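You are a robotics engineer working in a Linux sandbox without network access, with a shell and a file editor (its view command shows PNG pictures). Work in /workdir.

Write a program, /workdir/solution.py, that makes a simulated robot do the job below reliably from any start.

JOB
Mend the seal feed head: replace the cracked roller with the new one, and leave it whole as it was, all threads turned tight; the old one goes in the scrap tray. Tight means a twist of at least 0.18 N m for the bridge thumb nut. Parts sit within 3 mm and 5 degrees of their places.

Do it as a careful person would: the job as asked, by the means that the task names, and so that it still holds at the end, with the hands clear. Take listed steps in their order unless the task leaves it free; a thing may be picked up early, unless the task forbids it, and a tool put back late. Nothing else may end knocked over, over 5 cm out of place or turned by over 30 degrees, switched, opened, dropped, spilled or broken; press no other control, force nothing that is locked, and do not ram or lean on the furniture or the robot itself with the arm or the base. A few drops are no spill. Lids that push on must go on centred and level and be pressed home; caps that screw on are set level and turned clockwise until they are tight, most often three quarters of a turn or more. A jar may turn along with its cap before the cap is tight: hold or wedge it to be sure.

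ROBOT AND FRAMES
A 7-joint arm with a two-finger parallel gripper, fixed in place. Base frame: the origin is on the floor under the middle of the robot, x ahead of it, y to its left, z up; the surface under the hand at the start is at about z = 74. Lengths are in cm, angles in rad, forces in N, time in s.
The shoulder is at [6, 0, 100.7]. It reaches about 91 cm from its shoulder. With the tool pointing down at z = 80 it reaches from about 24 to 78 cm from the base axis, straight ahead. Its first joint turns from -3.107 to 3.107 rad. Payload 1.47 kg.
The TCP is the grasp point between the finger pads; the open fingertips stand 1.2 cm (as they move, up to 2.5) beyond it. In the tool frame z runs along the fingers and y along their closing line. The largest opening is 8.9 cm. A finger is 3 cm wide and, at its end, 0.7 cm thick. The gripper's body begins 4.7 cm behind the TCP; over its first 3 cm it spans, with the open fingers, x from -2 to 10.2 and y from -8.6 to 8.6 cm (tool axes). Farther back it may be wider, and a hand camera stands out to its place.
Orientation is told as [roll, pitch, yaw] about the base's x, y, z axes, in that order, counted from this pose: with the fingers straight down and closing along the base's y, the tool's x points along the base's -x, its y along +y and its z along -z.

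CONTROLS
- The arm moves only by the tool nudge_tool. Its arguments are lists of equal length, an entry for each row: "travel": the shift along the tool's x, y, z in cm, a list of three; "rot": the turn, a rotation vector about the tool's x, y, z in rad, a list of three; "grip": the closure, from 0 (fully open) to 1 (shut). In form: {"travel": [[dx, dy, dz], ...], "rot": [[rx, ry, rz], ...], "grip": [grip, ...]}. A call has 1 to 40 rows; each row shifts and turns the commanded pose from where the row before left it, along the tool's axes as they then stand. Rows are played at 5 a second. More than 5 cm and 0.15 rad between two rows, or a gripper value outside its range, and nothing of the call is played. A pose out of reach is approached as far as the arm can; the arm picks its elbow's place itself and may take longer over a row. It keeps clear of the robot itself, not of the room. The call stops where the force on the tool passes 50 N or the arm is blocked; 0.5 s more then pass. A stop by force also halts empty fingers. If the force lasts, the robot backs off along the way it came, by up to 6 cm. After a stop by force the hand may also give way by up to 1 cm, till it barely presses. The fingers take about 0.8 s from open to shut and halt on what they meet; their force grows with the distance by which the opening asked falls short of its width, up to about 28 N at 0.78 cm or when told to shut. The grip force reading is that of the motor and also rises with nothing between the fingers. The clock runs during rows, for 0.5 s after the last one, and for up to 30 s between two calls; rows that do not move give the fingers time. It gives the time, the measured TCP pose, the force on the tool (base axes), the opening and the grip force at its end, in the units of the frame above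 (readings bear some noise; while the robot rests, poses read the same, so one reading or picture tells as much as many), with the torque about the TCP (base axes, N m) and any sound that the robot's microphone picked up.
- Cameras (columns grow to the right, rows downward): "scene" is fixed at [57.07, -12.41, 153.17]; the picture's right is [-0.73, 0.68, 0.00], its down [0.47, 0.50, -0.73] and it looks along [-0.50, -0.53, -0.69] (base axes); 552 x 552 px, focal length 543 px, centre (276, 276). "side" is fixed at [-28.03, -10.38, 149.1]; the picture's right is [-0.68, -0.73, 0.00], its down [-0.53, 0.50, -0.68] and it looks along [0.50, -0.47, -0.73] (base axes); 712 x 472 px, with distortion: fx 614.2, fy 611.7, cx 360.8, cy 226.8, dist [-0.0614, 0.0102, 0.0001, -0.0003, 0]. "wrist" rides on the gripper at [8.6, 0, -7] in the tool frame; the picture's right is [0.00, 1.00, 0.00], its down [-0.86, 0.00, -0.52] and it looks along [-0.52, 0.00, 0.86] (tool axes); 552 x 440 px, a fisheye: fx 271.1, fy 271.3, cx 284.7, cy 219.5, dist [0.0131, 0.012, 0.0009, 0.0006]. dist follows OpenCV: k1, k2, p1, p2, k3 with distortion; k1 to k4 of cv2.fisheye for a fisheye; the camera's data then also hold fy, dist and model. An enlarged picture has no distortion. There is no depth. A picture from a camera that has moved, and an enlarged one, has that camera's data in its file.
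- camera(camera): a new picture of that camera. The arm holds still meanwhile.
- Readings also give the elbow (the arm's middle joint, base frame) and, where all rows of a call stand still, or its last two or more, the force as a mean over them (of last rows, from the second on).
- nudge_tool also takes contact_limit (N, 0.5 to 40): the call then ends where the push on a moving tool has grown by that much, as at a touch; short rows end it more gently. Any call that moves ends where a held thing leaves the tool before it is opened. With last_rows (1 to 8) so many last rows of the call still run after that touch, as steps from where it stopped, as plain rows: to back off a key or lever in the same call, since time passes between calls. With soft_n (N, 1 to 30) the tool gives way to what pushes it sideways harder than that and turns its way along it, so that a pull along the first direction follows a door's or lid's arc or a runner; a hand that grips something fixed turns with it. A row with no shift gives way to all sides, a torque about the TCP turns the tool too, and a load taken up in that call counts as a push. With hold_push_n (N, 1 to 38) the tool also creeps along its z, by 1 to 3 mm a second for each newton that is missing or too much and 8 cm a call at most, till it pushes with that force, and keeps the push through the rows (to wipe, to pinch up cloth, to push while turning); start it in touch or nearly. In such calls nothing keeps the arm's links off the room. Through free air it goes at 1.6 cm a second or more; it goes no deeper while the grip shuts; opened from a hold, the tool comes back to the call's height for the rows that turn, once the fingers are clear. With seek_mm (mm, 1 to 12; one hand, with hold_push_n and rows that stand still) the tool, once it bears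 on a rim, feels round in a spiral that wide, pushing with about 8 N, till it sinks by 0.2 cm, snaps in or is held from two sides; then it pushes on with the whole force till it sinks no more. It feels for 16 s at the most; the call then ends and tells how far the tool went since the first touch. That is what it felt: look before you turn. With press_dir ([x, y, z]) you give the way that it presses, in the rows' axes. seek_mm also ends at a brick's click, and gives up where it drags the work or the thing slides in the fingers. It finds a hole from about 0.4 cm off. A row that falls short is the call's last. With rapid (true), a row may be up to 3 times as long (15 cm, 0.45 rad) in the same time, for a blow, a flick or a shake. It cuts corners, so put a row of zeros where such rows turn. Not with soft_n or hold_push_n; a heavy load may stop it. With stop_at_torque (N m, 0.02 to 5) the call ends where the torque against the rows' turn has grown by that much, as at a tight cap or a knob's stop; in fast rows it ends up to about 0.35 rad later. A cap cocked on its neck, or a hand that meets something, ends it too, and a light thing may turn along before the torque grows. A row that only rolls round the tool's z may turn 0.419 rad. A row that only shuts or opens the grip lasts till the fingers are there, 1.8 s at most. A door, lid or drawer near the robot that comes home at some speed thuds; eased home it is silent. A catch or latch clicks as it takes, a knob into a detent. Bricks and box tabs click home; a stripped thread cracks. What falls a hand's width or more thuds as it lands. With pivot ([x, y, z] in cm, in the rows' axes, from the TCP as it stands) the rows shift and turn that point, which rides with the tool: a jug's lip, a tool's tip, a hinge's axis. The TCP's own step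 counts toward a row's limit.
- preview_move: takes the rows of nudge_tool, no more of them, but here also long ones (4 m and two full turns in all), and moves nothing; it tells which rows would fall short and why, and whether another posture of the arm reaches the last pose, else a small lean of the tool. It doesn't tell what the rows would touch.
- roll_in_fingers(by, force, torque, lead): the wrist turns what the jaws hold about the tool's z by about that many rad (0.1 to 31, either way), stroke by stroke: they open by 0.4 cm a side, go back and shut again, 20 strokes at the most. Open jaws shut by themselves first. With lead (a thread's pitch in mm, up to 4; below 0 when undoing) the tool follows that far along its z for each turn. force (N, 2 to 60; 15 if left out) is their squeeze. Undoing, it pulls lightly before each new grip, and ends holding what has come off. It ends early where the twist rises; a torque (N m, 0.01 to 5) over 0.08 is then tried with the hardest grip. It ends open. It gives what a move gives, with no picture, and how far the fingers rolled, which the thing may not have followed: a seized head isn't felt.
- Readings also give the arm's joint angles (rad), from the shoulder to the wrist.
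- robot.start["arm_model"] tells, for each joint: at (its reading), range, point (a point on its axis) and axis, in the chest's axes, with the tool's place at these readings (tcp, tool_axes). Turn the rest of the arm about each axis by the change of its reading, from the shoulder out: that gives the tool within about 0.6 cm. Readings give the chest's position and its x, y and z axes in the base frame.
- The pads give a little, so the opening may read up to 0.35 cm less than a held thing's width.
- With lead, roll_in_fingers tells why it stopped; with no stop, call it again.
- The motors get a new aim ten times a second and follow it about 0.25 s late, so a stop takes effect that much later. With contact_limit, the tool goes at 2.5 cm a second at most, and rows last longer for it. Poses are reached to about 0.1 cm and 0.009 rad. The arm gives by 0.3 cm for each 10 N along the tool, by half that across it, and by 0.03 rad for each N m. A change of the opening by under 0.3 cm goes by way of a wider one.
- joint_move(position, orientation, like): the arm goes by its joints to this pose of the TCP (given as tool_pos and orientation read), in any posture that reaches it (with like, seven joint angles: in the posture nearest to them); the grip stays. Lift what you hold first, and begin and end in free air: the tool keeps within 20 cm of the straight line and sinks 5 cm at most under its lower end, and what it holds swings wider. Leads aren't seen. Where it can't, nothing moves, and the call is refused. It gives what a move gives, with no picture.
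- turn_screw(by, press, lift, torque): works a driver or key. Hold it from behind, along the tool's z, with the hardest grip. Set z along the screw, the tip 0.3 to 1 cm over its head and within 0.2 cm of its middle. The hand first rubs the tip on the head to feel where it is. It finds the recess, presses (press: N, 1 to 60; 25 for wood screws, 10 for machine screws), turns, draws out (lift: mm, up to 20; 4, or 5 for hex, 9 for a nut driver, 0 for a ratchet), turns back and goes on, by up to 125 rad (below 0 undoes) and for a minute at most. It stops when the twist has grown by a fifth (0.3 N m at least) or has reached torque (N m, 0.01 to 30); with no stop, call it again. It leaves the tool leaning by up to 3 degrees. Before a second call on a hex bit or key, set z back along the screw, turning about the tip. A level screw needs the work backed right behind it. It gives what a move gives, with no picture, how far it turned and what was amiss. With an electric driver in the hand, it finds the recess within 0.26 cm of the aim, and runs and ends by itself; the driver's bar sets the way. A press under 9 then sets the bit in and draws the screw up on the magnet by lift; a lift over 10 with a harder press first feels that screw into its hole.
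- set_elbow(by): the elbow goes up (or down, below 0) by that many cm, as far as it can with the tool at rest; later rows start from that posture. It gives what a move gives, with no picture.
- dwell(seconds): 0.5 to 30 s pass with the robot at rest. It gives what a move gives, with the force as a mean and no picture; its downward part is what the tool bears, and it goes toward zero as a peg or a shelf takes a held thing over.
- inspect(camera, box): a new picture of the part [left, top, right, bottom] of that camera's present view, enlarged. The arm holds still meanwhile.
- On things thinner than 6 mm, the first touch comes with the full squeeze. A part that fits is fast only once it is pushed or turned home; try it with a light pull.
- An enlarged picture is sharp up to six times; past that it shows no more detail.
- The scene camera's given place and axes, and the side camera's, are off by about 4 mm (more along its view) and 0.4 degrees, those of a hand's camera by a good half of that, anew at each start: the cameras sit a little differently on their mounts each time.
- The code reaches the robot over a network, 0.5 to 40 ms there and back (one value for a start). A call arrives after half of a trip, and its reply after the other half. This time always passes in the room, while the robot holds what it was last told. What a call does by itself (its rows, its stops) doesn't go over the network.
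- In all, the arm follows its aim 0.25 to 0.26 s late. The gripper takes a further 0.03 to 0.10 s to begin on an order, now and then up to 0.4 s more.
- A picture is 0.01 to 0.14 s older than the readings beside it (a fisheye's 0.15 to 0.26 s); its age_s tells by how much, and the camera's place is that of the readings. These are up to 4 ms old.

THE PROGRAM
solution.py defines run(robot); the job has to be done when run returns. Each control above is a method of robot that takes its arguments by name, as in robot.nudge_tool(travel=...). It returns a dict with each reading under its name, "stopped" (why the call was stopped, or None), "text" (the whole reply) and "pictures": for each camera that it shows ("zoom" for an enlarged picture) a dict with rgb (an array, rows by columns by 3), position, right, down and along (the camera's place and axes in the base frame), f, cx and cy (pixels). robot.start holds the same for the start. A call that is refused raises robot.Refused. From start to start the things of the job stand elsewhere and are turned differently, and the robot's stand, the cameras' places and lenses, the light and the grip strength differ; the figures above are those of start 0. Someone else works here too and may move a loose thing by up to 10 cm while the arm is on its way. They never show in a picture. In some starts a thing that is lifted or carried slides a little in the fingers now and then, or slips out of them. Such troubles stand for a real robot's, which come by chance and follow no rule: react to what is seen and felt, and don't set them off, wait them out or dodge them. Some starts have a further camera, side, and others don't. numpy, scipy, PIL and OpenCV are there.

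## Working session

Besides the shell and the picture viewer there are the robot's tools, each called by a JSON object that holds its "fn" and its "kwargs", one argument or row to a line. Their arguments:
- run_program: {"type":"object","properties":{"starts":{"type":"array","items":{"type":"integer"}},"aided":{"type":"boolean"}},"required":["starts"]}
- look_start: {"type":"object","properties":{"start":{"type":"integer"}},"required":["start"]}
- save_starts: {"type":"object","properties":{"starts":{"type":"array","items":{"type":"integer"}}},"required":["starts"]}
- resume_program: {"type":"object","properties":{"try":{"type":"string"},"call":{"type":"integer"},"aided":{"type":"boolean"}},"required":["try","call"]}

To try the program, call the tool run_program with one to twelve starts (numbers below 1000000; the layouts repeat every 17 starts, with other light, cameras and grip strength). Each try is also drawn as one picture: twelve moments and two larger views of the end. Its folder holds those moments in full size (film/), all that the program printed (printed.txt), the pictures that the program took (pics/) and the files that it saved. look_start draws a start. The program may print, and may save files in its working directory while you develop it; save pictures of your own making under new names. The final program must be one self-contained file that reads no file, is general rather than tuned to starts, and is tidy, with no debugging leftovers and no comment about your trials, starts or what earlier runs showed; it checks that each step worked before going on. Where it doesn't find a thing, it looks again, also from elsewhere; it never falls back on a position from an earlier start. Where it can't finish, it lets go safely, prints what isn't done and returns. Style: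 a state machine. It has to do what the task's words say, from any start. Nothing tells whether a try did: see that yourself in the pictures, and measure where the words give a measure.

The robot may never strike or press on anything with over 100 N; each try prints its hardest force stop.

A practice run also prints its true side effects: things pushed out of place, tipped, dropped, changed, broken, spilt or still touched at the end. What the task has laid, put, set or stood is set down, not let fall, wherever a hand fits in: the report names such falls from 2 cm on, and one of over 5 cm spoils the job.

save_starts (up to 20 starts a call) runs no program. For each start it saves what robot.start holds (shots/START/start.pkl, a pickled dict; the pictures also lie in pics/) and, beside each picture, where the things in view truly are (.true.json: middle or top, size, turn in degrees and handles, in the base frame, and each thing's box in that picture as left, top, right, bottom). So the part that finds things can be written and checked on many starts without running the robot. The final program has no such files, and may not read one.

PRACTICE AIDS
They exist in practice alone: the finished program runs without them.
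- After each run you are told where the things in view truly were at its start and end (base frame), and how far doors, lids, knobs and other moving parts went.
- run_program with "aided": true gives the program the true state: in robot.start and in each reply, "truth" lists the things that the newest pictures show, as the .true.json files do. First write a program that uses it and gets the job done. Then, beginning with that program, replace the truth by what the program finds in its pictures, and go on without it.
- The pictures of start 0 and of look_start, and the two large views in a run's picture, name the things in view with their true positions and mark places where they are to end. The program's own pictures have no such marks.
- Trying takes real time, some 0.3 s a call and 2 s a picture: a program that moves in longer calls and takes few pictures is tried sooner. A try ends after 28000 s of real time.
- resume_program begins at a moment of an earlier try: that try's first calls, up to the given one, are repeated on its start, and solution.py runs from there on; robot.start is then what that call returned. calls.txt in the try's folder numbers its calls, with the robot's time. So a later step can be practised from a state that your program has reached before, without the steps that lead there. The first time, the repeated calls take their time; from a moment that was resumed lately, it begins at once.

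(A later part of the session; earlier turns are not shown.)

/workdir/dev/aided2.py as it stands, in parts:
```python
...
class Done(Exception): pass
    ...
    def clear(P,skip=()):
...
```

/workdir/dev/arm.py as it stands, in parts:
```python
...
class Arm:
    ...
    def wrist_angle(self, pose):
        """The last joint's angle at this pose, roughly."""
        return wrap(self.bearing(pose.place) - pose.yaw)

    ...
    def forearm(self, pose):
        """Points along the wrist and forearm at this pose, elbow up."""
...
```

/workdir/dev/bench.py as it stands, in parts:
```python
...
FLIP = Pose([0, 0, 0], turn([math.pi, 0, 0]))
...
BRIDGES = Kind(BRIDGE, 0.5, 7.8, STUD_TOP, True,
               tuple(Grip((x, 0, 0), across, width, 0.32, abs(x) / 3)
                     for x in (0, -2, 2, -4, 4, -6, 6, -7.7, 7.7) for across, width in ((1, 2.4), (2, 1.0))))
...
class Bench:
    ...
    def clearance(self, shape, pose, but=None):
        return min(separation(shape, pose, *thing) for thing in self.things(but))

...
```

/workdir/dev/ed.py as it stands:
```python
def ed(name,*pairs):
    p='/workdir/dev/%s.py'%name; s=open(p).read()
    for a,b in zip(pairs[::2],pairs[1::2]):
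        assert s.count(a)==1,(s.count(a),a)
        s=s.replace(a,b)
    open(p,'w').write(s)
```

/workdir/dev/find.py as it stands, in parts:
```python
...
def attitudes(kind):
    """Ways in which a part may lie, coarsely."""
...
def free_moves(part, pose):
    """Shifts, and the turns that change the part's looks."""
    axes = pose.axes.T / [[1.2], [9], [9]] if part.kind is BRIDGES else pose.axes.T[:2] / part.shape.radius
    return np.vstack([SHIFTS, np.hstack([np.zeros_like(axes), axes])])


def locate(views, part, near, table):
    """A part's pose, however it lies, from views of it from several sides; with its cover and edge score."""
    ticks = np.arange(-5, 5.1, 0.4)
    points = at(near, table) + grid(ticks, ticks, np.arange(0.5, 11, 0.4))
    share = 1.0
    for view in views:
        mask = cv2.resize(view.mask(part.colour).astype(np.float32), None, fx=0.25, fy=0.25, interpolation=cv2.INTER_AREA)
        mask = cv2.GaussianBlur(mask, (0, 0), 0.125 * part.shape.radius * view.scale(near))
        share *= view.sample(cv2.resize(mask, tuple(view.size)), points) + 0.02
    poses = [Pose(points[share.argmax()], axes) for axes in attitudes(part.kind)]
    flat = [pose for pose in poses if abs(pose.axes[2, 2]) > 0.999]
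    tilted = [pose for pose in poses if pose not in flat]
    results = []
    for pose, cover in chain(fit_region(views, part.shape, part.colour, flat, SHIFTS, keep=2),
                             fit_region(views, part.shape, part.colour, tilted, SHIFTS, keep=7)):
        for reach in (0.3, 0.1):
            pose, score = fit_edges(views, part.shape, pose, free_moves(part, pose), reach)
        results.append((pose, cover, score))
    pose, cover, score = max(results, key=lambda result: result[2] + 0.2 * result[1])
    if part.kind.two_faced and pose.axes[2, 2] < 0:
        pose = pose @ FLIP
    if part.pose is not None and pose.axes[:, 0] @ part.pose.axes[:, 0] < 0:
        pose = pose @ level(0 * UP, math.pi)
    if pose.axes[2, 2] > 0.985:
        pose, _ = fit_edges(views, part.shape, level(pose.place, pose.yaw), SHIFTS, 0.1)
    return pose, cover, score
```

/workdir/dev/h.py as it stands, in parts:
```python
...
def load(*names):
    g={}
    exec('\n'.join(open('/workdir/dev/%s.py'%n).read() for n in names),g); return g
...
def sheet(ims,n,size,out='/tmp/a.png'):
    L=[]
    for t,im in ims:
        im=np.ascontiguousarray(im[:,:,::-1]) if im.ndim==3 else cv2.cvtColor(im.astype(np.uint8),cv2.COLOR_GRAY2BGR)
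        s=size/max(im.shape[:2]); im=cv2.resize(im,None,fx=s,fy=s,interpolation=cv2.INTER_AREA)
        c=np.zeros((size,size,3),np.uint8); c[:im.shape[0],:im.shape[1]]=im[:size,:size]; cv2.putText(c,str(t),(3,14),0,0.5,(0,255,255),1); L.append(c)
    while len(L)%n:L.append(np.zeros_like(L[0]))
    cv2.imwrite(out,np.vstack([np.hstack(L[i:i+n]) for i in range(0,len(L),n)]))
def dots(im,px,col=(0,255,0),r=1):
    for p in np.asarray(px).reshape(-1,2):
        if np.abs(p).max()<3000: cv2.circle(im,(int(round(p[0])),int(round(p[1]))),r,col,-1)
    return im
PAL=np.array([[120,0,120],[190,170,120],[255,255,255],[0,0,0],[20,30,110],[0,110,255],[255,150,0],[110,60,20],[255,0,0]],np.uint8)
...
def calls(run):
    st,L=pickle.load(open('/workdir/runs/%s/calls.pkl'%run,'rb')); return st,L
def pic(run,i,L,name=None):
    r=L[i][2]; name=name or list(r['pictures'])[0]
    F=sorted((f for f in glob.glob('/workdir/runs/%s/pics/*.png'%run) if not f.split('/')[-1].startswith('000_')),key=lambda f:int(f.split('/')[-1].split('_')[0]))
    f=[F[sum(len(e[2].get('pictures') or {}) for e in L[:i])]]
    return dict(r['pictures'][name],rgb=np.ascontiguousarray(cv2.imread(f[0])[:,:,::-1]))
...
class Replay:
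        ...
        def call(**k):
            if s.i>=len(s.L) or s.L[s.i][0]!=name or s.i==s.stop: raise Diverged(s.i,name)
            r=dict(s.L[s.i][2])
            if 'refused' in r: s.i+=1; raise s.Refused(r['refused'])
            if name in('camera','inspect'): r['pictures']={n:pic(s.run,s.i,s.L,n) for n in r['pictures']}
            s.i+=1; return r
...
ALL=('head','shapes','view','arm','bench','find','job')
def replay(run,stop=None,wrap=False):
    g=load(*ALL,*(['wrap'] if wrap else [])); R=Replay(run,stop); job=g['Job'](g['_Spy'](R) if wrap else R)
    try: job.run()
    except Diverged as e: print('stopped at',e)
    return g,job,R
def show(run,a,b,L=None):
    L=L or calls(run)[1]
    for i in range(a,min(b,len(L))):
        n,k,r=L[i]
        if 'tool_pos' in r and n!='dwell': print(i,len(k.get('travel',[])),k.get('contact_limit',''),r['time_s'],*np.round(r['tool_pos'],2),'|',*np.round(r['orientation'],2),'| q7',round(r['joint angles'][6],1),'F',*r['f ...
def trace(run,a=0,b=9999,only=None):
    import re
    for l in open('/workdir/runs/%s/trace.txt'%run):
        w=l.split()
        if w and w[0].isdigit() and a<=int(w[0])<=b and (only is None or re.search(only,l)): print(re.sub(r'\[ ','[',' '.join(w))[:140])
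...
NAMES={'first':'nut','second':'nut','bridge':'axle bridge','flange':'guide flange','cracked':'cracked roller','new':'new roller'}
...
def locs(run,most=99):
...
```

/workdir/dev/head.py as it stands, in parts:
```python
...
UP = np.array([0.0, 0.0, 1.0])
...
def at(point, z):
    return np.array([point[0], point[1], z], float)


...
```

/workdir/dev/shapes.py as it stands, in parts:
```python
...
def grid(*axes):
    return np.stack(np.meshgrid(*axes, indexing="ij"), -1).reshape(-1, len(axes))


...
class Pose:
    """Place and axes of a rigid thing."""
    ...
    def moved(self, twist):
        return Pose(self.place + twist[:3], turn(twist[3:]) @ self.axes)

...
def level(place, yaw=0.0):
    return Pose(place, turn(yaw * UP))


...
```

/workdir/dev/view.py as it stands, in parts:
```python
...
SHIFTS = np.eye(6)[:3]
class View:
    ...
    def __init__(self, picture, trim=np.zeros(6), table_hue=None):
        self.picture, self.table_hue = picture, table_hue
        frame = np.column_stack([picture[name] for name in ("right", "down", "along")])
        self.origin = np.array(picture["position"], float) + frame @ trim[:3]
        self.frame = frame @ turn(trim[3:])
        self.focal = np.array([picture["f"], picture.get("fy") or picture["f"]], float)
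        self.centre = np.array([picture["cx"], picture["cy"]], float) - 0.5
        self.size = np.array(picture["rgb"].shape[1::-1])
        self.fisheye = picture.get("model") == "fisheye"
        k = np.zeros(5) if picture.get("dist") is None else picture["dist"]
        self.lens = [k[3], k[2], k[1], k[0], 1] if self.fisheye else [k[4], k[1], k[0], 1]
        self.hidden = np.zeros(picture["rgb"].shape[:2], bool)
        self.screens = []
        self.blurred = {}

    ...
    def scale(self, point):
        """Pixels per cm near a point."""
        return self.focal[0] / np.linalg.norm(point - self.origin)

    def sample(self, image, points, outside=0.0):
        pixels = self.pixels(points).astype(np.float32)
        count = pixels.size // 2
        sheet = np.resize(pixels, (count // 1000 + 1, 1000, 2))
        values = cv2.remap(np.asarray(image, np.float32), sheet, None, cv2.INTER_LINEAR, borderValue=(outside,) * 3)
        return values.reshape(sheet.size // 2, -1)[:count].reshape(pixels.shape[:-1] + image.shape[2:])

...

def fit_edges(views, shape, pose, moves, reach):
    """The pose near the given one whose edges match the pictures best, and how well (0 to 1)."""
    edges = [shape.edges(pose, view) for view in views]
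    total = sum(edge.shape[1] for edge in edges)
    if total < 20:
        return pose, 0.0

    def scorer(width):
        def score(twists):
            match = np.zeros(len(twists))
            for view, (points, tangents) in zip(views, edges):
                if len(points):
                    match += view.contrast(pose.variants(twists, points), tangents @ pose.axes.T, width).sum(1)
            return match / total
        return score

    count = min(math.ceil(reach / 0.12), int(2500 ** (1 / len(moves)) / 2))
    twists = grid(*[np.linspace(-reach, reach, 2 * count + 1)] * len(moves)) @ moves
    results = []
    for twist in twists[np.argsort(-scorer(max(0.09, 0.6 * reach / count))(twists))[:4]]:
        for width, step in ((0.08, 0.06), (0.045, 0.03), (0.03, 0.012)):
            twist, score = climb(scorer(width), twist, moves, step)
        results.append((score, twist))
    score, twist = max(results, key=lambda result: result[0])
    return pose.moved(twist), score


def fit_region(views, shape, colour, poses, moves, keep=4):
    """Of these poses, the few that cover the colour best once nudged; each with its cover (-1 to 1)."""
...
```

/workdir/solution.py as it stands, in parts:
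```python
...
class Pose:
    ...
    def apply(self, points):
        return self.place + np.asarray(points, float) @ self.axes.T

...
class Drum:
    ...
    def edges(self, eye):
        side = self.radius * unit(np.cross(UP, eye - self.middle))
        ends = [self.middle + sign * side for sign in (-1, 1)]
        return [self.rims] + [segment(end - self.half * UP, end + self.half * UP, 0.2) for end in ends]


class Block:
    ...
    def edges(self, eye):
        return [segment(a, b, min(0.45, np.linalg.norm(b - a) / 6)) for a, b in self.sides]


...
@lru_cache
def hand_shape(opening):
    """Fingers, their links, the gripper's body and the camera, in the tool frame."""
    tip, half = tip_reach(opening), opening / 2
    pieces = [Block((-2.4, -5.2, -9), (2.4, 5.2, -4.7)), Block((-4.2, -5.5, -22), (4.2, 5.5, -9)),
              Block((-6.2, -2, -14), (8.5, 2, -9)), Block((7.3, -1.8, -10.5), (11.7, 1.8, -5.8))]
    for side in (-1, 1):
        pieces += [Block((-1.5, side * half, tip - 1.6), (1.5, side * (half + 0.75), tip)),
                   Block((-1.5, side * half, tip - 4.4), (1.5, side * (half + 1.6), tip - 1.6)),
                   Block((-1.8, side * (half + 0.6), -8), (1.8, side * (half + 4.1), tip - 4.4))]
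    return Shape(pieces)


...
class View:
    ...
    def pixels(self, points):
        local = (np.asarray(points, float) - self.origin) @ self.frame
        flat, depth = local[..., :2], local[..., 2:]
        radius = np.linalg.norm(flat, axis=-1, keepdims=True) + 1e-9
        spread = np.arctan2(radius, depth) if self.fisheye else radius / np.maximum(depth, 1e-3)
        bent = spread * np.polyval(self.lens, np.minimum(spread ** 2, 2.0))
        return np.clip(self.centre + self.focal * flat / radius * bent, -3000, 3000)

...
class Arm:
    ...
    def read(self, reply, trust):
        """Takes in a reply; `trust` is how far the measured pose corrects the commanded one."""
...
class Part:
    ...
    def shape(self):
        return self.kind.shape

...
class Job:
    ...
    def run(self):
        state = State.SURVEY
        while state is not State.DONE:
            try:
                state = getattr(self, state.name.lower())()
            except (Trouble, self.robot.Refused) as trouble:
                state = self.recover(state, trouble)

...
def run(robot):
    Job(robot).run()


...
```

View /tmp/a.png

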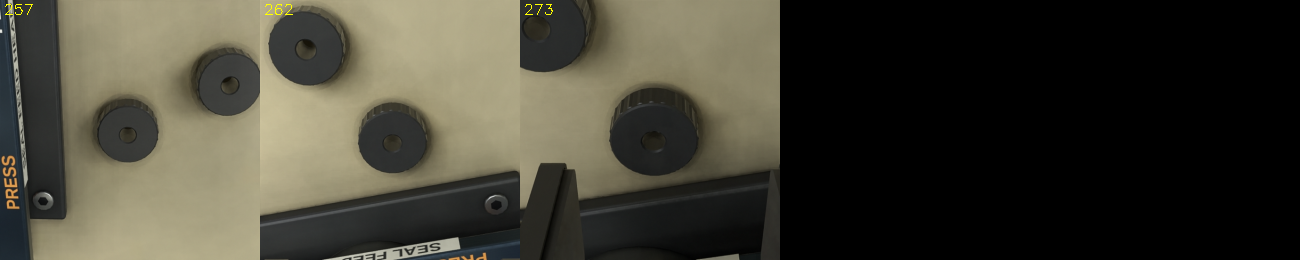

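```bash
cd /workdir/dev; python3 -c "
from h import *
r='016_start7'; st,L=calls(r)
show(r,255,270,L)
for i in range(258,272): 
    if 'joint angles' in L[i][2]: print(i,L[i][2]['joint angles'])
print(L[264][2]['text'][:600])
print([ (j) for j in st['arm_model']['range']])
"
```

```text
255 15  463.4 27.18 -56.77 89.84 | 0.0 0.0 0.03 | q7 1.7 F 0.1 0.3 0.7 o 4.0 
258 14  497.7 27.14 -56.97 88.51 | -0.0 0.0 -1.77 | q7 3.1 F 0.8 -0.1 -1.1 o 4.2 
259 2  498.5 27.19 -56.96 88.51 | 0.0 0.01 -1.77 | q7 3.1 F 0.5 -0.6 -1.0 o 4.2 
260 14 5 499.6 27.21 -56.86 87.43 | 0.0 0.01 -1.77 | q7 3.1 F 0.0 0.3 0.4 o 4.2 
263 9  502.2 27.43 -56.74 86.48 | 0.0 0.0 -1.77 | q7 3.1 F -0.1 -0.2 0.5 o 4.2 
264 8  503.0 27.4 -56.73 85.84 | 0.0 0.01 -1.77 | q7 3.1 F 0.0 0.5 -1.2 o 4.2 
265 8  503.7 27.49 -56.71 85.42 | 0.0 0.01 -1.77 | q7 3.1 F 0.0 0.2 0.7 o 4.2 
266 7  504.4 27.58 -56.66 84.86 | 0.0 0.0 -1.77 | q7 3.1 F -0.8 0.4 0.0 o 4.2 
267 17 5 505.4 27.65 -56.61 84.22 | 0.0 0.01 -1.77 | q7 3.1 F -0.8 0.3 0.1 o 4.2 
268 9  506.1 27.69 -56.57 83.61 | -0.0 0.01 -1.77 | q7 3.1 F -0.5 -0.9 -0.1 o 4.2 
269 8  506.9 27.77 -56.55 83.01 | 0.0 0.0 -1.77 | q7 3.1 F 0.3 0.4 -0.4 o 4.2 
258 [-0.386, 1.464, -1.785, 1.442, 1.487, 1.799, 3.065]
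259 [-0.387, 1.461, -1.782, 1.44, 1.485, 1.801, 3.065]
260 [-0.386, 1.511, -1.808, 1.457, 1.536, 1.819, 3.058]
261 [-0.384, 1.51, -1.808, 1.457, 1.536, 1.819, 3.058]
263 [-0.368, 1.503, -1.773, 1.471, 1.522, 1.784, 3.06]
264 [-0.367, 1.51, -1.763, 1.477, 1.525, 1.775, 3.06]
265 [-0.361, 1.513, -1.756, 1.482, 1.529, 1.766, 3.06]
266 [-0.358, 1.518, -1.747, 1.487, 1.532, 1.758, 3.06]
267 [-0.353, 1.525, -1.738, 1.494, 1.536, 1.747, 3.06]
268 [-0.347, 1.531, -1.728, 1.499, 1.541, 1.737, 3.06]
269 [-0.344, 1.538, -1.717, 1.503, 1.546, 1.726, 3.06]
270 [-0.339, 1.545, -1.709, 1.51, 1.548, 1.712, 3.061]
271 [-0.33, 1.534, -1.682, 1.515, 1.532, 1.686, 3.063]
time_s: 503.0
tool_pos: [27.4, -56.73, 85.84]
orientation: [0.0, 0.007, -1.769]
force: [0.0, 0.5, -1.2]
ft_torque: [0.0, -0.01, 0.0]
opening: 4.2
grip_force: 0.0
joint angles: [-0.367, 1.51, -1.763, 1.477, 1.525, 1.775, 3.06]
elbow: [31.19, -15.33, 103.38]
out of reach, approached as far as the arm can: row 1 (row 1: joint 7 at its end (1 is at the shoulder); short by 0.3 cm and 0.0 rad)
joints allow a turn about the tool's z of: [0.0, -6.109]
chest position: [-0.01, 0.01, 100.71]
chest axes: [[1.0, 0.0, 0.0], [0.0, 1.0, 0.0], [0.0, 0.0, 1.0]]
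[[-3.05433, 3.05433], [-2.02458, 2.05949], [-3.05433, 3.05433], [-0.05236, 3.15905], [-3.05433, 3.05433], [-1.65806, 3.10669], [-3.05433, 3.05433]]
```

```bash
cd /workdir/dev; python3 -c "
from h import *
for r in ('016_start12','016_start6'):
    st,L=calls(r)
    T=[int(l.split()[0]) for l in open('/workdir/runs/%s/trace.txt'%r) if 'get through' in l]
    print(r,T)
    trace(r,T[0]-40,T[0],only='RECOV|locate|GRASP|DROP')
    for t in T[:2]:
        show(r,t-3,t,L); print(L[t-1][2]['joint angles'],L[t-1][2]['elbow'],[l[:260] for l in L[t-1][2]['text'].split('\n') if 'reach' in l])
g=load(*ALL); import types
for r in sorted(glob.glob('/workdir/runs/01[456]_*')):
    r=r.split('/')[-1]; st,L=calls(r); arm=g['Arm'](types.SimpleNamespace(start=st)); d=[]; q=[]
    for n,k,rep in L[3:]:
        if 'elbow' in rep:
            P=g['Pose'](rep['tool_pos'],g['tool_axes'](rep['orientation'])); d.append(np.linalg.norm(arm.forearm(P)[-1]-rep['elbow'])); q.append(abs(g['wrap'](arm.wrist_angle(P)-rep['joint angles'][6])))
    print(r,np.round(np.percentile(d,[50,90,100]),1),np.round(np.percentile(q,[50,90,100]),2))
"
```

```text
016_start12 [290, 321, 352, 383, 415, 446]
260 locate [75.795 54.323 85.028] [-0.008 0.549 0.836] 0.822 0.851
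260 GRASP second nut 422.7 cpu 72
260 RECOVER second nut 422.7 cpu 74 the fingers can't get at the second nut
274 locate [100.093 28.747 85.314] [-0.325 -0. -0.946] 0.915 0.172
283 locate [100.327 26.337 85.252] [0.593 -0.804 0.044] 0.752 0.24
290 RECOVER second nut 496.3 cpu 105 the hand didn't get through (out of reach)
288 4  495.4 66.29 35.81 90.24 | -0.0 0.0 1.78 | q7 1.8 F -0.1 1.6 -0.2 o 4.02 
289 7  496.3 66.85 36.09 90.21 | -0.0 0.0 1.78 | q7 1.8 F -0.3 1.1 -0.5 o 4.02 
[0.621, 1.107, -0.307, 0.543, 0.272, 1.513, 1.827] [29.88, 15.39, 109.31] ['out of reach, approached as far as the arm can: row 1 (row 1: the arm is stretched; short by 3.7 cm and 0.0 rad)']
319 4  560.6 65.95 35.56 89.85 | 0.0 0.0 1.78 | q7 1.8 F 0.0 1.0 -0.2 o 4.02 
320 7  562.4 66.96 36.33 89.89 | 0.0 0.0 1.78 | q7 1.9 F 0.0 -0.5 -0.5 o 4.02 
[0.59, 1.203, -0.291, 0.367, 0.271, 1.587, 1.854] [31.22, 15.07, 106.4] ['out of reach, approached as far as the arm can: row 1 (row 1: the arm is stretched; short by 3.3 cm and 0.0 rad)']
016_start6 [476, 493]
437 GRASP new roller 786.9 cpu 212
457 DROP new roller [-4.204 -1.549 13.09 ]
459 RECOVER new roller 816.2 cpu 216 the new roller slipped out of the fingers
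474 locate [10.213 -77.332 75.136] [0. 0. 1.] 0.962 0.577
474 GRASP new roller 834.6 cpu 245
476 RECOVER new roller 868.1 cpu 245 the hand didn't get through (out of reach)
474 14  866.6 9.53 -69.92 88.71 | -0.0 0.0 -1.76 | q7 3.1 F 0.3 0.5 0.5 o 6.7 
475 6  868.1 9.78 -70.29 88.68 | 0.0 -0.03 -1.78 | q7 3.1 F 0.4 -0.7 0.1 o 6.7 
[-1.107, 1.419, -1.723, 0.744, 1.58, 1.759, 3.065] [14.53, -27.95, 105.88] ['out of reach, approached as far as the arm can: row 1 (row 1: joint 7 at its end (1 is at the shoulder); short by 0.9 cm and 0.052 rad)']
491 14  922.7 9.75 -69.78 88.52 | 0.0 -0.0 -1.79 | q7 3.1 F 0.7 0.1 0.8 o 6.7 
492 6  923.4 9.72 -69.87 88.57 | 0.0 -0.02 -1.8 | q7 3.1 F 0.3 -1.2 0.3 o 6.7 
[-1.087, 1.417, -1.716, 0.782, 1.571, 1.765, 3.06] [14.71, -28.27, 106.02] ['out of reach, approached as far as the arm can: row 1 (row 1: joint 7 at its end (1 is at the shoulder); short by 1.1 cm and 0.07 rad)']
014_start0 [ 1.9  9.3 13.1] [0.07 0.32 0.43]
014_start12 [3.5 5.3 6.2] [0.13 0.19 0.22]
014_start7 [1.1 7.8 8.3] [0.06 0.28 0.6 ]
014_start8 [3.6 5.  6.2] [0.14 0.18 0.22]
015_start1 [ 7.7 12.  35.8] [0.27 0.43 1.51]
015_start2 [1.8 8.1 9.8] [0.07 0.28 0.33]
015_start3 [ 4.7 28.3 43.1] [0.16 0.76 1.04]
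015_start4 [ 3.   8.3 24.4] [0.11 0.94 1.62]
015_start5 [ 2.6  5.9 13.6] [0.09 0.27 1.5 ]
015_start6 [1.5 6.3 9.5] [0.06 0.31 1.58]
015_start7 [3.7 7.6 8.6] [0.14 0.28 0.39]
015_start9 [ 2.8  8.5 34.4] [0.12 0.3  1.72]
016_start10 [0.8 7.9 9.6] [0.03 0.29 1.39]
016_start12 [3.  5.5 6.2] [0.12 0.2  0.22]
016_start4 [ 5.4 21.1 32.1] [0.2  0.65 1.44]
016_start6 [ 6.  25.  43.9] [0.25 0.72 1.53]
016_start7 [ 4.2 27.9 28.4] [0.19 0.65 1.33]
016_start9 [2.4 7.4 8.8] [0.08 0.27 0.3 ]
```

```bash
cd /workdir/dev; python3 -c "
from h import *
r='016_start12'; st,L=calls(r)
trace(r,150,260,only='RECOV|locate|GRASP|DROP')
ims=[(i,pic(r,i,L)['rgb']) for i in range(175,262) if L[i][0]=='camera' and 'wrist' in L[i][2]['pictures']][:4]
ims+=[(i,pic(r,i,L)['rgb']) for i in range(175,262) if L[i][0]=='inspect'][1::3][:4]
sheet(ims,4,360)
"
```

```text
194 DROP second nut [-7.621 -3.196 12.3 ]
196 RECOVER second nut 289.1 cpu 13 the second nut slipped out of the fingers
211 locate [55.209 -3.777 74.536] [-0.57 -0.803 0.173] 0.806 0.367
221 locate [85.383 -19.805 74.48 ] [0. -0. -1.] 0.0 0.0
236 locate [81.783 -24.905 74.48 ] [0. -0. -1.] 0.0 0.0
246 locate [101.663 -15.591 86.22 ] [0.357 -0.015 0.934] 0.635 0.175
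260 locate [75.795 54.323 85.028] [-0.008 0.549 0.836] 0.822 0.851
260 GRASP second nut 422.7 cpu 72
260 RECOVER second nut 422.7 cpu 74 the fingers can't get at the second nut
```

View /tmp/a.png

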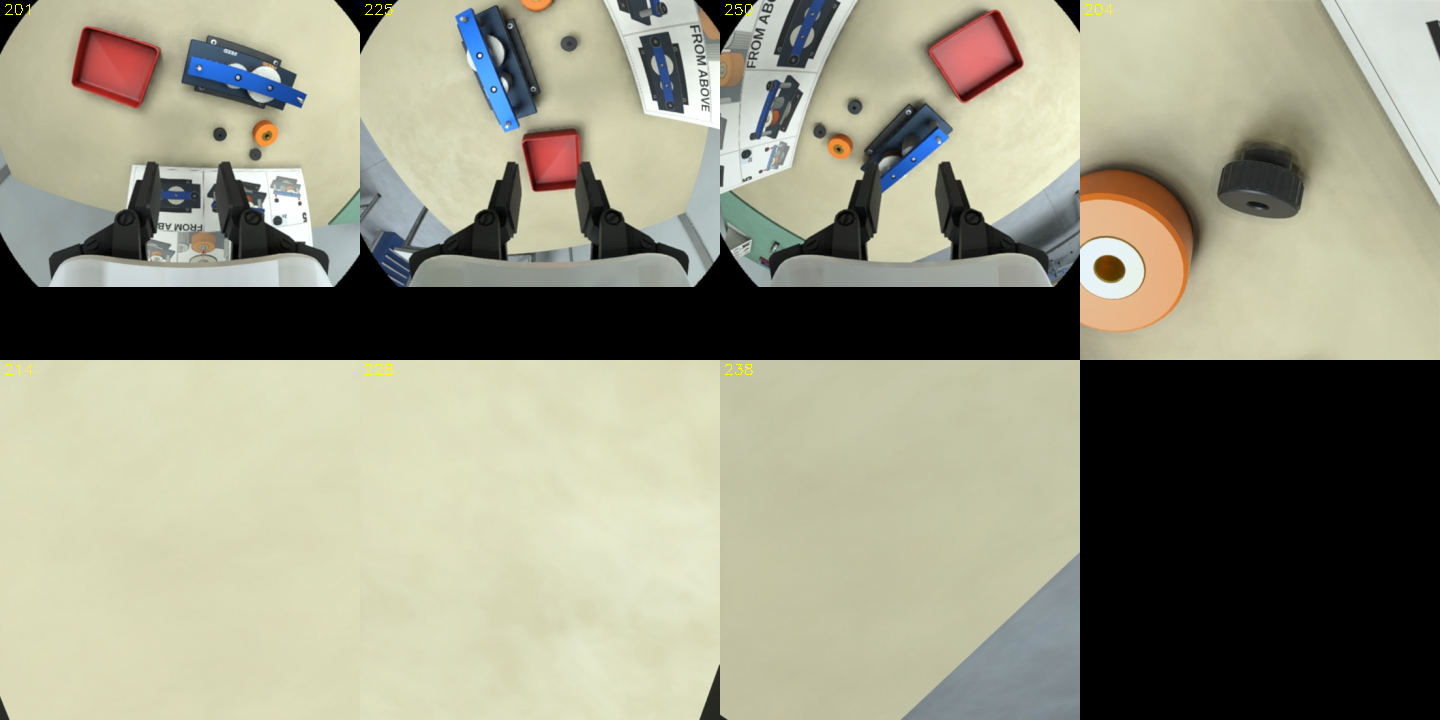

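```bash
cd /workdir/dev; cat >> h.py <<'E'
def grab(run,stop):
    """Replays a run with its own code; saves the inputs of each locate call."""
    import os; os.makedirs('/tmp/loc',exist_ok=True)
    g={}; exec(open('/workdir/runs/%s/solution.py'%run).read(),g)
    R=Replay(run,stop); job=g['Job'](g['_Spy'](R)); [h(job) for h in g['HOOKS']]
    loc=g['locate']; names={id(v):k for k,v in g.items() if isinstance(v,g['Shape'])}
    P=lambda p:None if p is None else (p.place,p.axes)
    def spy(views,part,*a):
        b=job.bench
        pickle.dump(dict(views=[(v.picture,job.eyes.trim,v.table_hue,v.hidden,[(names.get(id(s),job.arm.opening),P(p)) for s,p in v.screens]) for v in views],
            part=b.parts.index(part),near=a[0],poses=[P(p.pose) for p in b.parts],fixed=[P(p) for p in (b.head,b.tray,b.leaflet)],start=R.start,
            truth=R.L[R.i-1][2].get('truth')),open('/tmp/loc/%s_%d.pkl'%(run,R.i),'wb'))
        return loc(views,part,*a)
    g['locate']=spy
    try: job.run()
    except Diverged as e: print('stopped at',e)
    return g,job,R
def case(g,name):
    import types
    c=pickle.load(open('/tmp/loc/%s.pkl'%name,'rb')); P=lambda p:None if p is None else g['Pose'](*p)
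    b=g['Bench'](g['Arm'](types.SimpleNamespace(start=c['start']))); b.head,b.tray,b.leaflet=map(P,c['fixed'])
    for p,q in zip(b.parts,c['poses']): p.pose=P(q)
    views=[]
    for picture,trim,hue,hidden,screens in c['views']:
        v=g['View'](picture,trim,hue); v.hidden=hidden; v.screens=[(g[s] if isinstance(s,str) else g['hand_shape'](s),P(p)) for s,p in screens]; views.append(v)
    part=b.parts[c['part']]
    T=[t for t in c['truth'] if NAMES[part.name.split()[0]] in t['name'] and 'centre' in t]
    return views,part,c['near'],b,min(T,key=lambda t:np.linalg.norm(t['centre']-c['near'])) if T else None
def overlay(views,shape,pose):
    return [('',dots(v.picture['rgb'].copy(),v.pixels(pose.apply(shape.edges(pose,v)[0])),r=2)) for v in views]
E
(python3 -c "
from h import *
grab('016_start12',215); grab('016_start4',600)" > /tmp/g1.txt 2>&1 &); python3 -c "
from h import *
locs('016_start10',40); locs('016_start4',40)
grab('016_start10',560)" 2>&1 | grep -v slipped; ls /tmp/loc
```

```text
016_start10
168 DROP second [ 1.4  6.8 12.3]
   185 second tilt 180/180 err 0.11 z 0.8 cov 0.75 sc 0.56
   217 second tilt 52/52 err 0.07 z 1.1 cov 0.72 sc 0.56
278 DROP flange [ 7.2  2.7 12.2]
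   295 flange tilt 101/0 err 33.06 z 0.6 cov 0.97 sc 0.10
   309 flange tilt 0/0 err 0.07 z 0.6 cov 0.87 sc 0.57
347 DROP cracked [-13.9   2.6  12.8]
   364 cracked tilt 0/0 err 0.13 z 1.6 cov 0.85 sc 0.58
465 DROP bridge [-3.6  9.  12.3]
   482 bridge tilt 10/10 err 0.07 z 2.1 cov 0.68 sc 0.57
   513 bridge tilt 0/173 err 0.52 z 2.8 cov 0.68 sc 0.43
   537 bridge tilt 0/173 err 0.11 z 2.8 cov 0.69 sc 0.55
   562 bridge tilt 0/173 err 0.06 z 2.8 cov 0.69 sc 0.58
   586 bridge tilt 0/173 err 0.38 z 2.8 cov 0.69 sc 0.58
   610 bridge tilt 0/173 err 0.05 z 2.8 cov 0.68 sc 0.58
   634 bridge tilt 0/173 err 0.42 z 2.8 cov 0.68 sc 0.58
   659 bridge tilt 0/173 err 0.10 z 2.8 cov 0.68 sc 0.58
016_start4
198 DROP bridge [ 2.9  4.1 12.4]
   215 bridge tilt 0/0 err 0.10 z 0.5 cov 0.68 sc 0.60
282 DROP cracked [-9.9  0.1 12.9]
   299 cracked tilt 0/180 err 0.07 z 1.6 cov 0.85 sc 0.57
345 DROP new [-6.2 -0.2 12.9]
   367 new tilt 89/90 err 0.07 z 2.5 cov 0.80 sc 0.45
   374 new tilt 89/90 err 0.06 z 2.5 cov 0.79 sc 0.44
   418 new tilt 89/90 err 0.05 z 2.5 cov 0.80 sc 0.46
486 DROP flange [ 6.9 -0.  12.1]
   498 flange tilt 77/77 err 0.09 z 5.9 cov 0.16 sc 0.51
   512 flange tilt 140/77 err 81.10 z 5.9 cov 0.78 sc 0.14
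   521 flange tilt 119/77 err 83.76 z 5.9 cov 0.78 sc 0.18
   535 flange tilt 138/77 err 72.03 z 5.9 cov 0.86 sc 0.09
   550 flange tilt 77/77 err 0.08 z 5.9 cov 0.33 sc 0.52
652 DROP first [ 4.7  5.1 12.3]
   669 first tilt 180/180 err 0.09 z 0.8 cov 0.77 sc 0.56
   705 first tilt 180/180 err 0.12 z 0.8 cov 0.81 sc 0.57
   743 first tilt 0/0 err 0.07 z 0.8 cov 0.76 sc 0.59
grasp: the bridge isn't where it was
stopped at (560, 'dwell')
016_start10_185.pkl
016_start10_217.pkl
016_start10_295.pkl
016_start10_309.pkl
016_start10_364.pkl
016_start10_482.pkl
016_start10_513.pkl
016_start10_537.pkl
016_start12_211.pkl
016_start4_215.pkl
016_start4_299.pkl
016_start4_367.pkl
016_start4_374.pkl
016_start4_418.pkl
016_start4_498.pkl
016_start4_512.pkl
016_start4_521.pkl
016_start4_535.pkl
016_start4_550.pkl
```

```bash
cd /workdir/dev; python3 - <<'E'
from h import *
g=load(*ALL); ims=[]
for n in ('016_start12_211','016_start10_537','016_start4_498','016_start4_367'):
    views,part,near,b,T=case(g,n)
    ims+=[(n[4:],v.picture['rgb']) for v in views]+[('',PAL[views[0].labels]//(1+views[0].hidden[...,None].astype(np.uint8)))]
    print(n,T['centre'],T['tilt'],[np.round(v.origin-near,1) for v in views])
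sheet(ims,4,300)
st,L=calls('016_start12')
for i in (204,207,210): print([t['centre'] for t in L[i][2]['truth'] if 'nut' in t['name']])
trace('016_start10',482,514,only='RECOV|PARK|LIFT|edges [24]'); show('016_start10',488,499)
E
```

```text
016_start12_211 [55.0, -4.3, 75.1] 52 [array([-3.2, -7.8, 22.2]), array([ 8.4, -0.5, 22. ]), array([-2.2,  8.3, 21.9])]
016_start10_537 [54.9, 14.3, 76.8] 173 [array([-4.3,  7.6, 23.1]), array([ 8.6,  1.5, 23.1]), array([-1.3, -8.5, 23. ])]
016_start4_498 [63.0, 8.8, 79.9] 77 [array([-2.7, -8.1, 16.5]), array([ 8.5,  0.3, 16.4]), array([-2.9,  8. , 16.5])]
016_start4_367 [83.8, -10.9, 76.5] 90 [array([-11.9,  -6.3,  21.9]), array([ 0.5, -0.2, 21.7]), array([-9.3,  9.5, 21.8])]
[[58.0, 5.1, 74.8], [55.0, -4.3, 75.1]]
[[58.0, 5.1, 74.8], [55.0, -4.3, 75.1]]
[[58.0, 5.1, 74.8], [55.0, -4.3, 75.1]]
493 LIFT bridge 877.8 cpu 271
496 edges 2 0.2 [56.634 16.549 79.052] d [0.009 -0.042 0.001] up 0.984 0.636
496 edges 4 0.1 [56.633 16.549 79.082] d [0. 0. 0.] up 0.985 0.643
496 edges 4 0.1 [56.633 16.549 79.082] d [0. 0. 0.] up 0.985 0.643
496 PARK bridge 880.5 cpu 273
497 RECOVER bridge 883.9 cpu 273 the bridge slipped out of the fingers
488 6 5 873.9 56.45 14.61 78.63 | 0.05 -0.0 -1.6 | q7 -1.3 F 0.4 0.5 -0.4 o 4.11 
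489 2  874.8 56.44 14.6 78.62 | 0.05 -0.0 -1.6 | q7 -1.3 F 0.3 0.6 -0.4 o 4.11 
492 1  877.8 56.45 14.6 78.62 | 0.05 -0.0 -1.6 | q7 -1.3 F 0.5 0.0 -0.1 o 2.4 
493 6 15 879.5 56.46 14.64 81.65 | 0.05 -0.0 -1.6 | q7 -1.3 F -0.7 1.3 -0.7 o 2.4 
496 4  883.9 56.45 14.51 90.18 | 0.05 -0.0 -1.6 | q7 -1.3 F 1.1 0.3 0.2 o 0.89 
497 1  885.0 56.44 14.52 90.18 | 0.05 -0.0 -1.6 | q7 -1.3 F 0.5 -0.1 -0.1 o 3.88 
498 2  886.5 56.45 14.55 90.18 | -0.0 0.0 -1.6 | q7 -1.3 F -0.2 0.2 -0.2 o 3.98 
```

View /tmp/a.png

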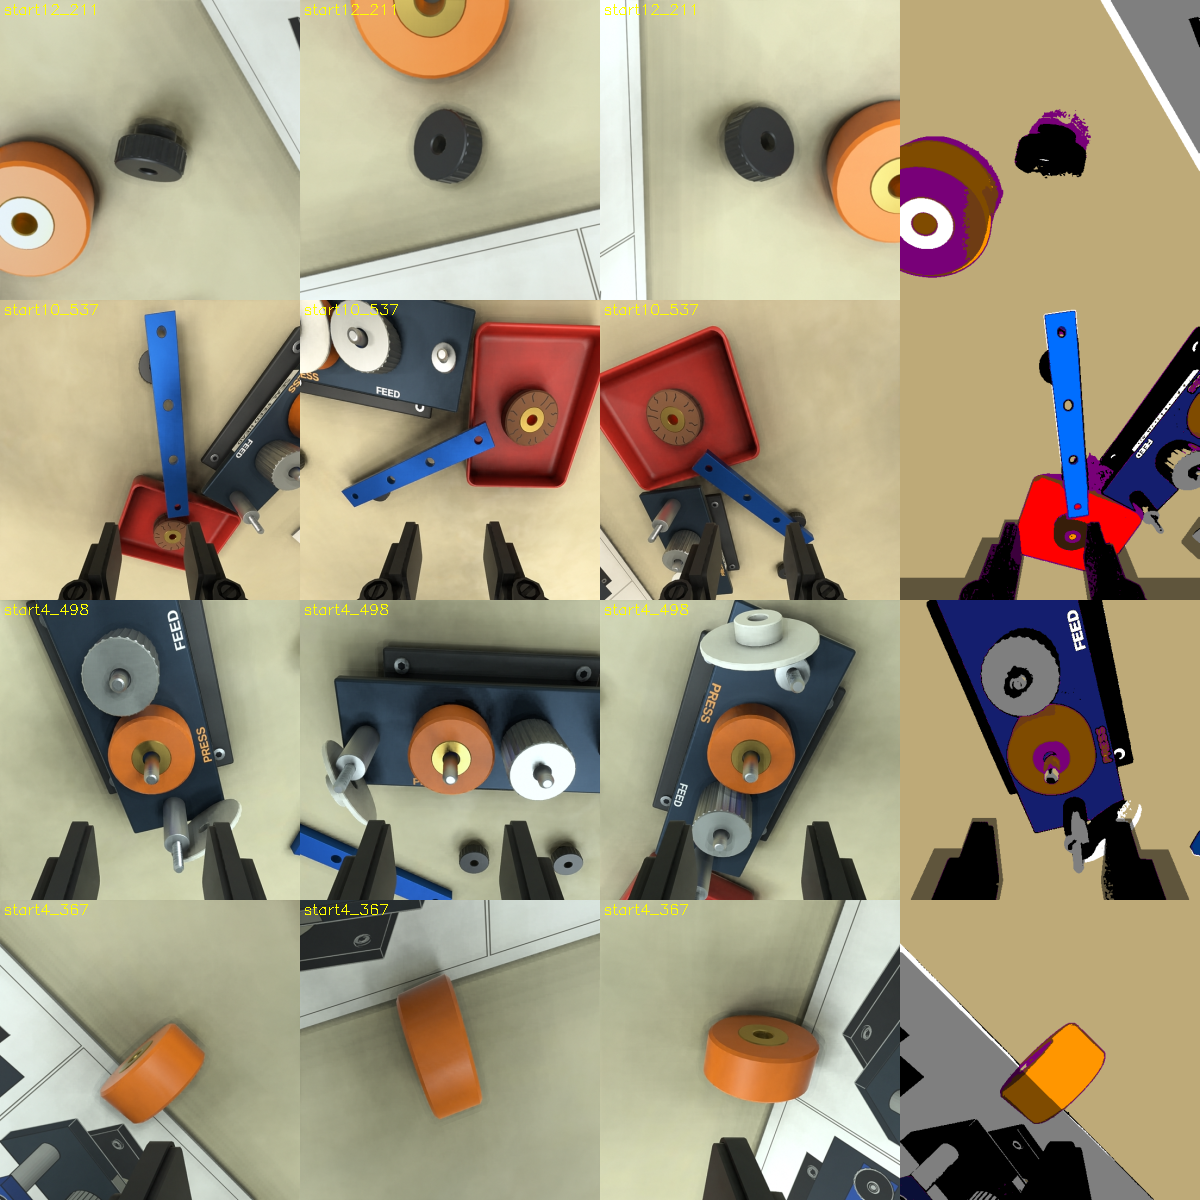

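```bash
cd /workdir/dev; python3 - <<'E'
from h import *
g=load(*ALL); globals().update(g)
views,part,near,b,T=case(g,'016_start12_211')
fe,fr=g['fit_edges'],g['fit_region']
def e(*a):
    r=fe(*a); print('   edges',a[4],r[0].place,r[0].axes[:,2],round(r[1],3)); return r
def f(*a,**k):
    r=fr(*a,**k); print('start',a[3][0].place); [print('reg',p.place,p.axes[:,2],round(c,2)) for p,c in r]; return r
g['fit_edges']=e; g['fit_region']=f
t=time.time(); g['locate'](views,part,near,b.table); print(time.time()-t,T)
for r in ('016_start12','016_start4','016_start7','015_start9'):
    im=calls(r)[0]['pictures']['wrist']; a=im['rgb'].astype(float).max(2); yy,xx=np.indices(a.shape); R=np.hypot(xx-im['cx'],yy-im['cy'])
    print(im['f'],im['cx'],[(k,int(np.median(a[(R>k)&(R<k+5)&(yy<220)]))) for k in range(275,330,5)])
E
```

```text
start [55.183 -4.105 74.88 ]
reg [55.083 -4.105 75.38 ] [ 0. -0. -1.] 0.63
reg [55.033 -4.105 74.73 ] [0. 0. 1.] 0.63
start [55.183 -4.105 74.88 ]
reg [55.183 -4.005 75.08 ] [-0.687 -0.618 -0.383] 0.81
reg [55.083 -4.005 74.88 ] [ 0.    -0.924 -0.383] 0.83
reg [55.183 -4.005 74.98 ] [-0.376 -0.844 -0.383] 0.81
reg [55.183 -4.105 74.98 ] [-0.879 -0.285 -0.383] 0.78
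reg [55.183 -4.105 74.78 ] [-0.331 -0.191  0.924] 0.64
reg [55.183 -4.105 74.88 ] [-0.643 -0.294  0.707] 0.66
reg [55.183 -4.205 74.88 ] [-0.331  0.191  0.924] 0.63
   edges 0.3 [55.125 -4.165 75.506] [-0.072  0.064 -0.995] 0.287
   edges 0.1 [55.095 -4.153 75.526] [ 0.008  0.052 -0.999] 0.294
   edges 0.3 [55.033 -4.135 74.958] [0.229 0.059 0.972] 0.372
   edges 0.1 [55.075 -4.135 74.97 ] [0.161 0.094 0.982] 0.389
   edges 0.3 [55.387 -3.795 75.086] [-0.667 -0.732  0.139] 0.325
   edges 0.1 [55.209 -3.777 74.536] [-0.57  -0.803  0.173] 0.367
   edges 0.3 [55.071 -3.675 75.03 ] [-0.125 -0.99  -0.059] 0.307
   edges 0.1 [55.131 -3.735 74.474] [-0.496 -0.852  0.169] 0.339
   edges 0.3 [55.141 -3.735 74.596] [-0.495 -0.856  0.149] 0.329
   edges 0.1 [55.129 -3.753 74.494] [-0.468 -0.861  0.198] 0.331
   edges 0.3 [55.423 -3.811 75.118] [-0.733 -0.669  0.122] 0.298
   edges 0.1 [55.263 -3.811 74.562] [-0.608 -0.778  0.159] 0.342
   edges 0.3 [55.153 -4.087 75.044] [-0.157 -0.202  0.967] 0.325
   edges 0.1 [55.135 -4.087 74.996] [-0.156 -0.182  0.971] 0.327
   edges 0.3 [55.195 -4.003 74.868] [-0.4   -0.379  0.834] 0.309
   edges 0.1 [55.183 -4.003 74.866] [-0.394 -0.379  0.837] 0.322
   edges 0.3 [55.117 -4.175 74.982] [0.002 0.218 0.976] 0.359
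   edges 0.1 [55.057 -4.163 74.922] [0.145 0.144 0.979] 0.381
28.194823026657104 {'name': 'bridge thumb nut', 'centre': [55.0, -4.3, 75.1], 'size': [2.6, 2.5, 1.6], 'yaw': -62.0, 'tilt': 52, 'foot_top_z': [73.2, 77.0]}
271.1 284.7 [(275, 204), (280, 201), (285, 186), (290, 176), (295, 173), (300, 173), (305, 172), (310, 169), (315, 1), (320, 0), (325, 0)]
271.1 284.7 [(275, 175), (280, 172), (285, 173), (290, 177), (295, 192), (300, 192), (305, 193), (310, 193), (315, 1), (320, 0), (325, 0)]
271.1 284.7 [(275, 138), (280, 140), (285, 138), (290, 140), (295, 141), (300, 143), (305, 145), (310, 153), (315, 1), (320, 0), (325, 0)]
271.1 284.7 [(275, 134), (280, 131), (285, 105), (290, 95), (295, 85), (300, 73), (305, 70), (310, 72), (315, 1), (320, 0), (325, 0)]
```

```bash
cd /workdir/dev; python3 - <<'E'
from ed import ed
ed('view',
'''def fit_edges(views, shape, pose, moves, reach):
    """The pose near the given one whose edges match the pictures best, and how well (0 to 1)."""''',
'''def fit_edges(views, shape, pose, moves, reach, fine=True):
    """The pose near the given one whose edges match the pictures best, and how well (0 to 1)."""''',
'''    results = []
    for twist in twists[np.argsort(-scorer(max(0.09, 0.6 * reach / count))(twists))[:4]]:
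''','''    scores = scorer(max(0.09, 0.6 * reach / count))(twists)
    if not fine:
        return pose.moved(twists[scores.argmax()]), scores.max()
    results = []
    for twist in twists[np.argsort(-scores)[:4]]:
''',
'''        self.hidden = np.zeros(picture["rgb"].shape[:2], bool)
''','''        rows, columns = np.indices(picture["rgb"].shape[:2])
        self.hidden = self.fisheye & (np.hypot(columns - self.centre[0], rows - self.centre[1]) > 1.12 * self.focal[0])
''')
s=open('find.py').read()
a=s.index("def locate(")
open('find.py','w').write(s[:a]+'''def densest_point(views, part, near, table):
    """The point, near a place and up to the head's height, that all views show most in the part's colour."""
    ticks = np.arange(-5, 5.1, 0.4)
    points = at(near, table) + grid(ticks, ticks, np.arange(0.5, 11, 0.4))
    share = 1.0
    for view in views:
        mask = cv2.resize(view.mask(part.colour).astype(np.float32), tuple(view.size // 4), interpolation=cv2.INTER_AREA)
        mask = cv2.GaussianBlur(mask, (0, 0), 0.125 * part.shape.radius * view.scale(near))
        share *= view.sample(cv2.resize(mask, tuple(view.size)), points) + 0.02
    return points[share.argmax()]


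def locate(views, part, near, table):
    """A part's pose, however it lies, from views of it from several sides; None if it isn't there."""
    shape, middle = part.shape, densest_point(views, part, near, table)
    fits = fit_region(views, shape, part.colour, [Pose(middle, axes) for axes in attitudes(part.kind)], SHIFTS,
                      keep=8 if part.kind is BRIDGES else 3)
    (likeliest, cover), guesses = fits[0], [pose for pose, _ in fits]
    if cover < 0.1:
        return None
    if part.kind is not BRIDGES:
        rough = [fit_edges(views, shape, Pose(likeliest.place, axes), SHIFTS, 0.36, fine=False)
                 for axes in attitudes(part.kind)]
        guesses += [pose for pose, _ in sorted(rough, key=lambda fit: -fit[1])[:6]]

    def refined(pose):
        for reach in (0.3, 0.1):
            pose, score = fit_edges(views, shape, pose, free_moves(part, pose), reach)
        return pose, score

    pose, score = max(map(refined, guesses), key=lambda fit: fit[1])
    if part.kind.two_faced and pose.axes[2, 2] < 0:
        pose = pose @ FLIP
    if part.pose is not None and pose.axes[:, 0] @ part.pose.axes[:, 0] < 0:
        pose = pose @ level(0 * UP, math.pi)
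    flat = level(pose.place, pose.yaw)
    if np.abs(pose.apply(shape.skin) - flat.apply(shape.skin)).max() < 0.25:
        pose, _ = fit_edges(views, shape, flat, SHIFTS, 0.1)
    return pose if score > 0.41 else None
''')
E
cat > t_loc.py <<'E'
from h import *
import os
g=load(*ALL); fe=g['fit_edges']; S=[]
def e(*a,**k):
    r=fe(*a,**k); S.append(r[1] if len(a[3])>3 else 0); return r
g['fit_edges']=e
for f in sys.argv[1:]:
    n=os.path.basename(f)[:-4]; views,part,near,b,T=case(g,n); t=time.time(); S.clear()
    p=g['locate'](views,part,near,b.table)
    print(n,part.name[:6],'None' if p is None else 'tilt %.0f/%s err %.2f rest %.2f'%(math.degrees(math.acos(np.clip(p.axes[2,2],-1,1))),T['tilt'],np.linalg.norm(p.place-T['centre']),min(b.clearance(part.shape,p,part),g['lowest'](part.shape,p)-b.table)),'sc %.2f'%max(S+[0]),'off %.0f'%np.linalg.norm(near-T['centre']),'%.0fs'%(time.time()-t),flush=True)
E
(python3 -c "
from h import *
grab('015_start5',490); grab('015_start1',455); grab('015_start6',235); grab('015_start9',360); grab('016_start12',262)" > /tmp/g1.txt 2>&1 &) ; timeout 570 python3 t_loc.py /tmp/loc/016*
```

```text
016_start10_185 second tilt 178/180 err 0.11 rest -0.08 sc 0.56 off 0 47s
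016_start10_217 second tilt 53/52 err 0.07 rest -0.03 sc 0.56 off 0 60s
016_start10_295 flange None sc 0.17 off 29 67s
016_start10_309 flange tilt 0/0 err 0.08 rest -0.03 sc 0.58 off 0 65s
016_start10_364 cracke tilt 0/0 err 0.13 rest -0.08 sc 0.58 off 1 72s
016_start10_482 bridge tilt 10/10 err 0.07 rest -0.00 sc 0.57 off 2 94s
016_start10_513 bridge tilt 8/173 err 0.13 rest -0.20 sc 0.44 off 2 83s
016_start10_537 bridge tilt 7/173 err 0.07 rest -0.10 sc 0.55 off 5 67s
```

```bash
cd /workdir/dev; cat /tmp/g1.txt | grep stopped; python3 -c "
import cProfile,pstats
from h import *
g=load(*ALL); views,part,near,b,T=case(g,'016_start12_211')
cProfile.run('p=g[\"locate\"](views,part,near,b.table)','/tmp/prof'); print(p and (p.place,p.axes[:,2]))
pstats.Stats('/tmp/prof').sort_stats('tottime').print_stats(12)" | cut -c1-130 | tail -22
```

```text
Tue Dec 22 00:13:27 2026    /tmp/prof

         1247444 function calls (1244108 primitive calls) in 49.128 seconds

   Ordered by: internal time
   List reduced from 221 to 12 due to restriction <12>

   ncalls  tottime  percall  cumtime  percall filename:lineno(function)
    47929   16.240    0.000   16.240    0.000 {method 'reduce' of 'numpy.ufunc' objects}
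     8949    8.175    0.001   14.417    0.002 <string>:275(pixels)
     7092    2.705    0.000    3.162    0.000 <string>:147(excess)
     6657    2.264    0.000    2.264    0.000 {remap}
     3327    1.819    0.001   26.144    0.008 <string>:298(contrast)
     3327    1.659    0.000    1.888    0.001 <string>:112(variants)
     2400    1.503    0.001   17.516    0.007 <string>:180(distance)
     3900    1.416    0.000    1.416    0.000 <string>:165(excess)
     4394    0.973    0.000    0.978    0.000 <string>:100(apply)
```

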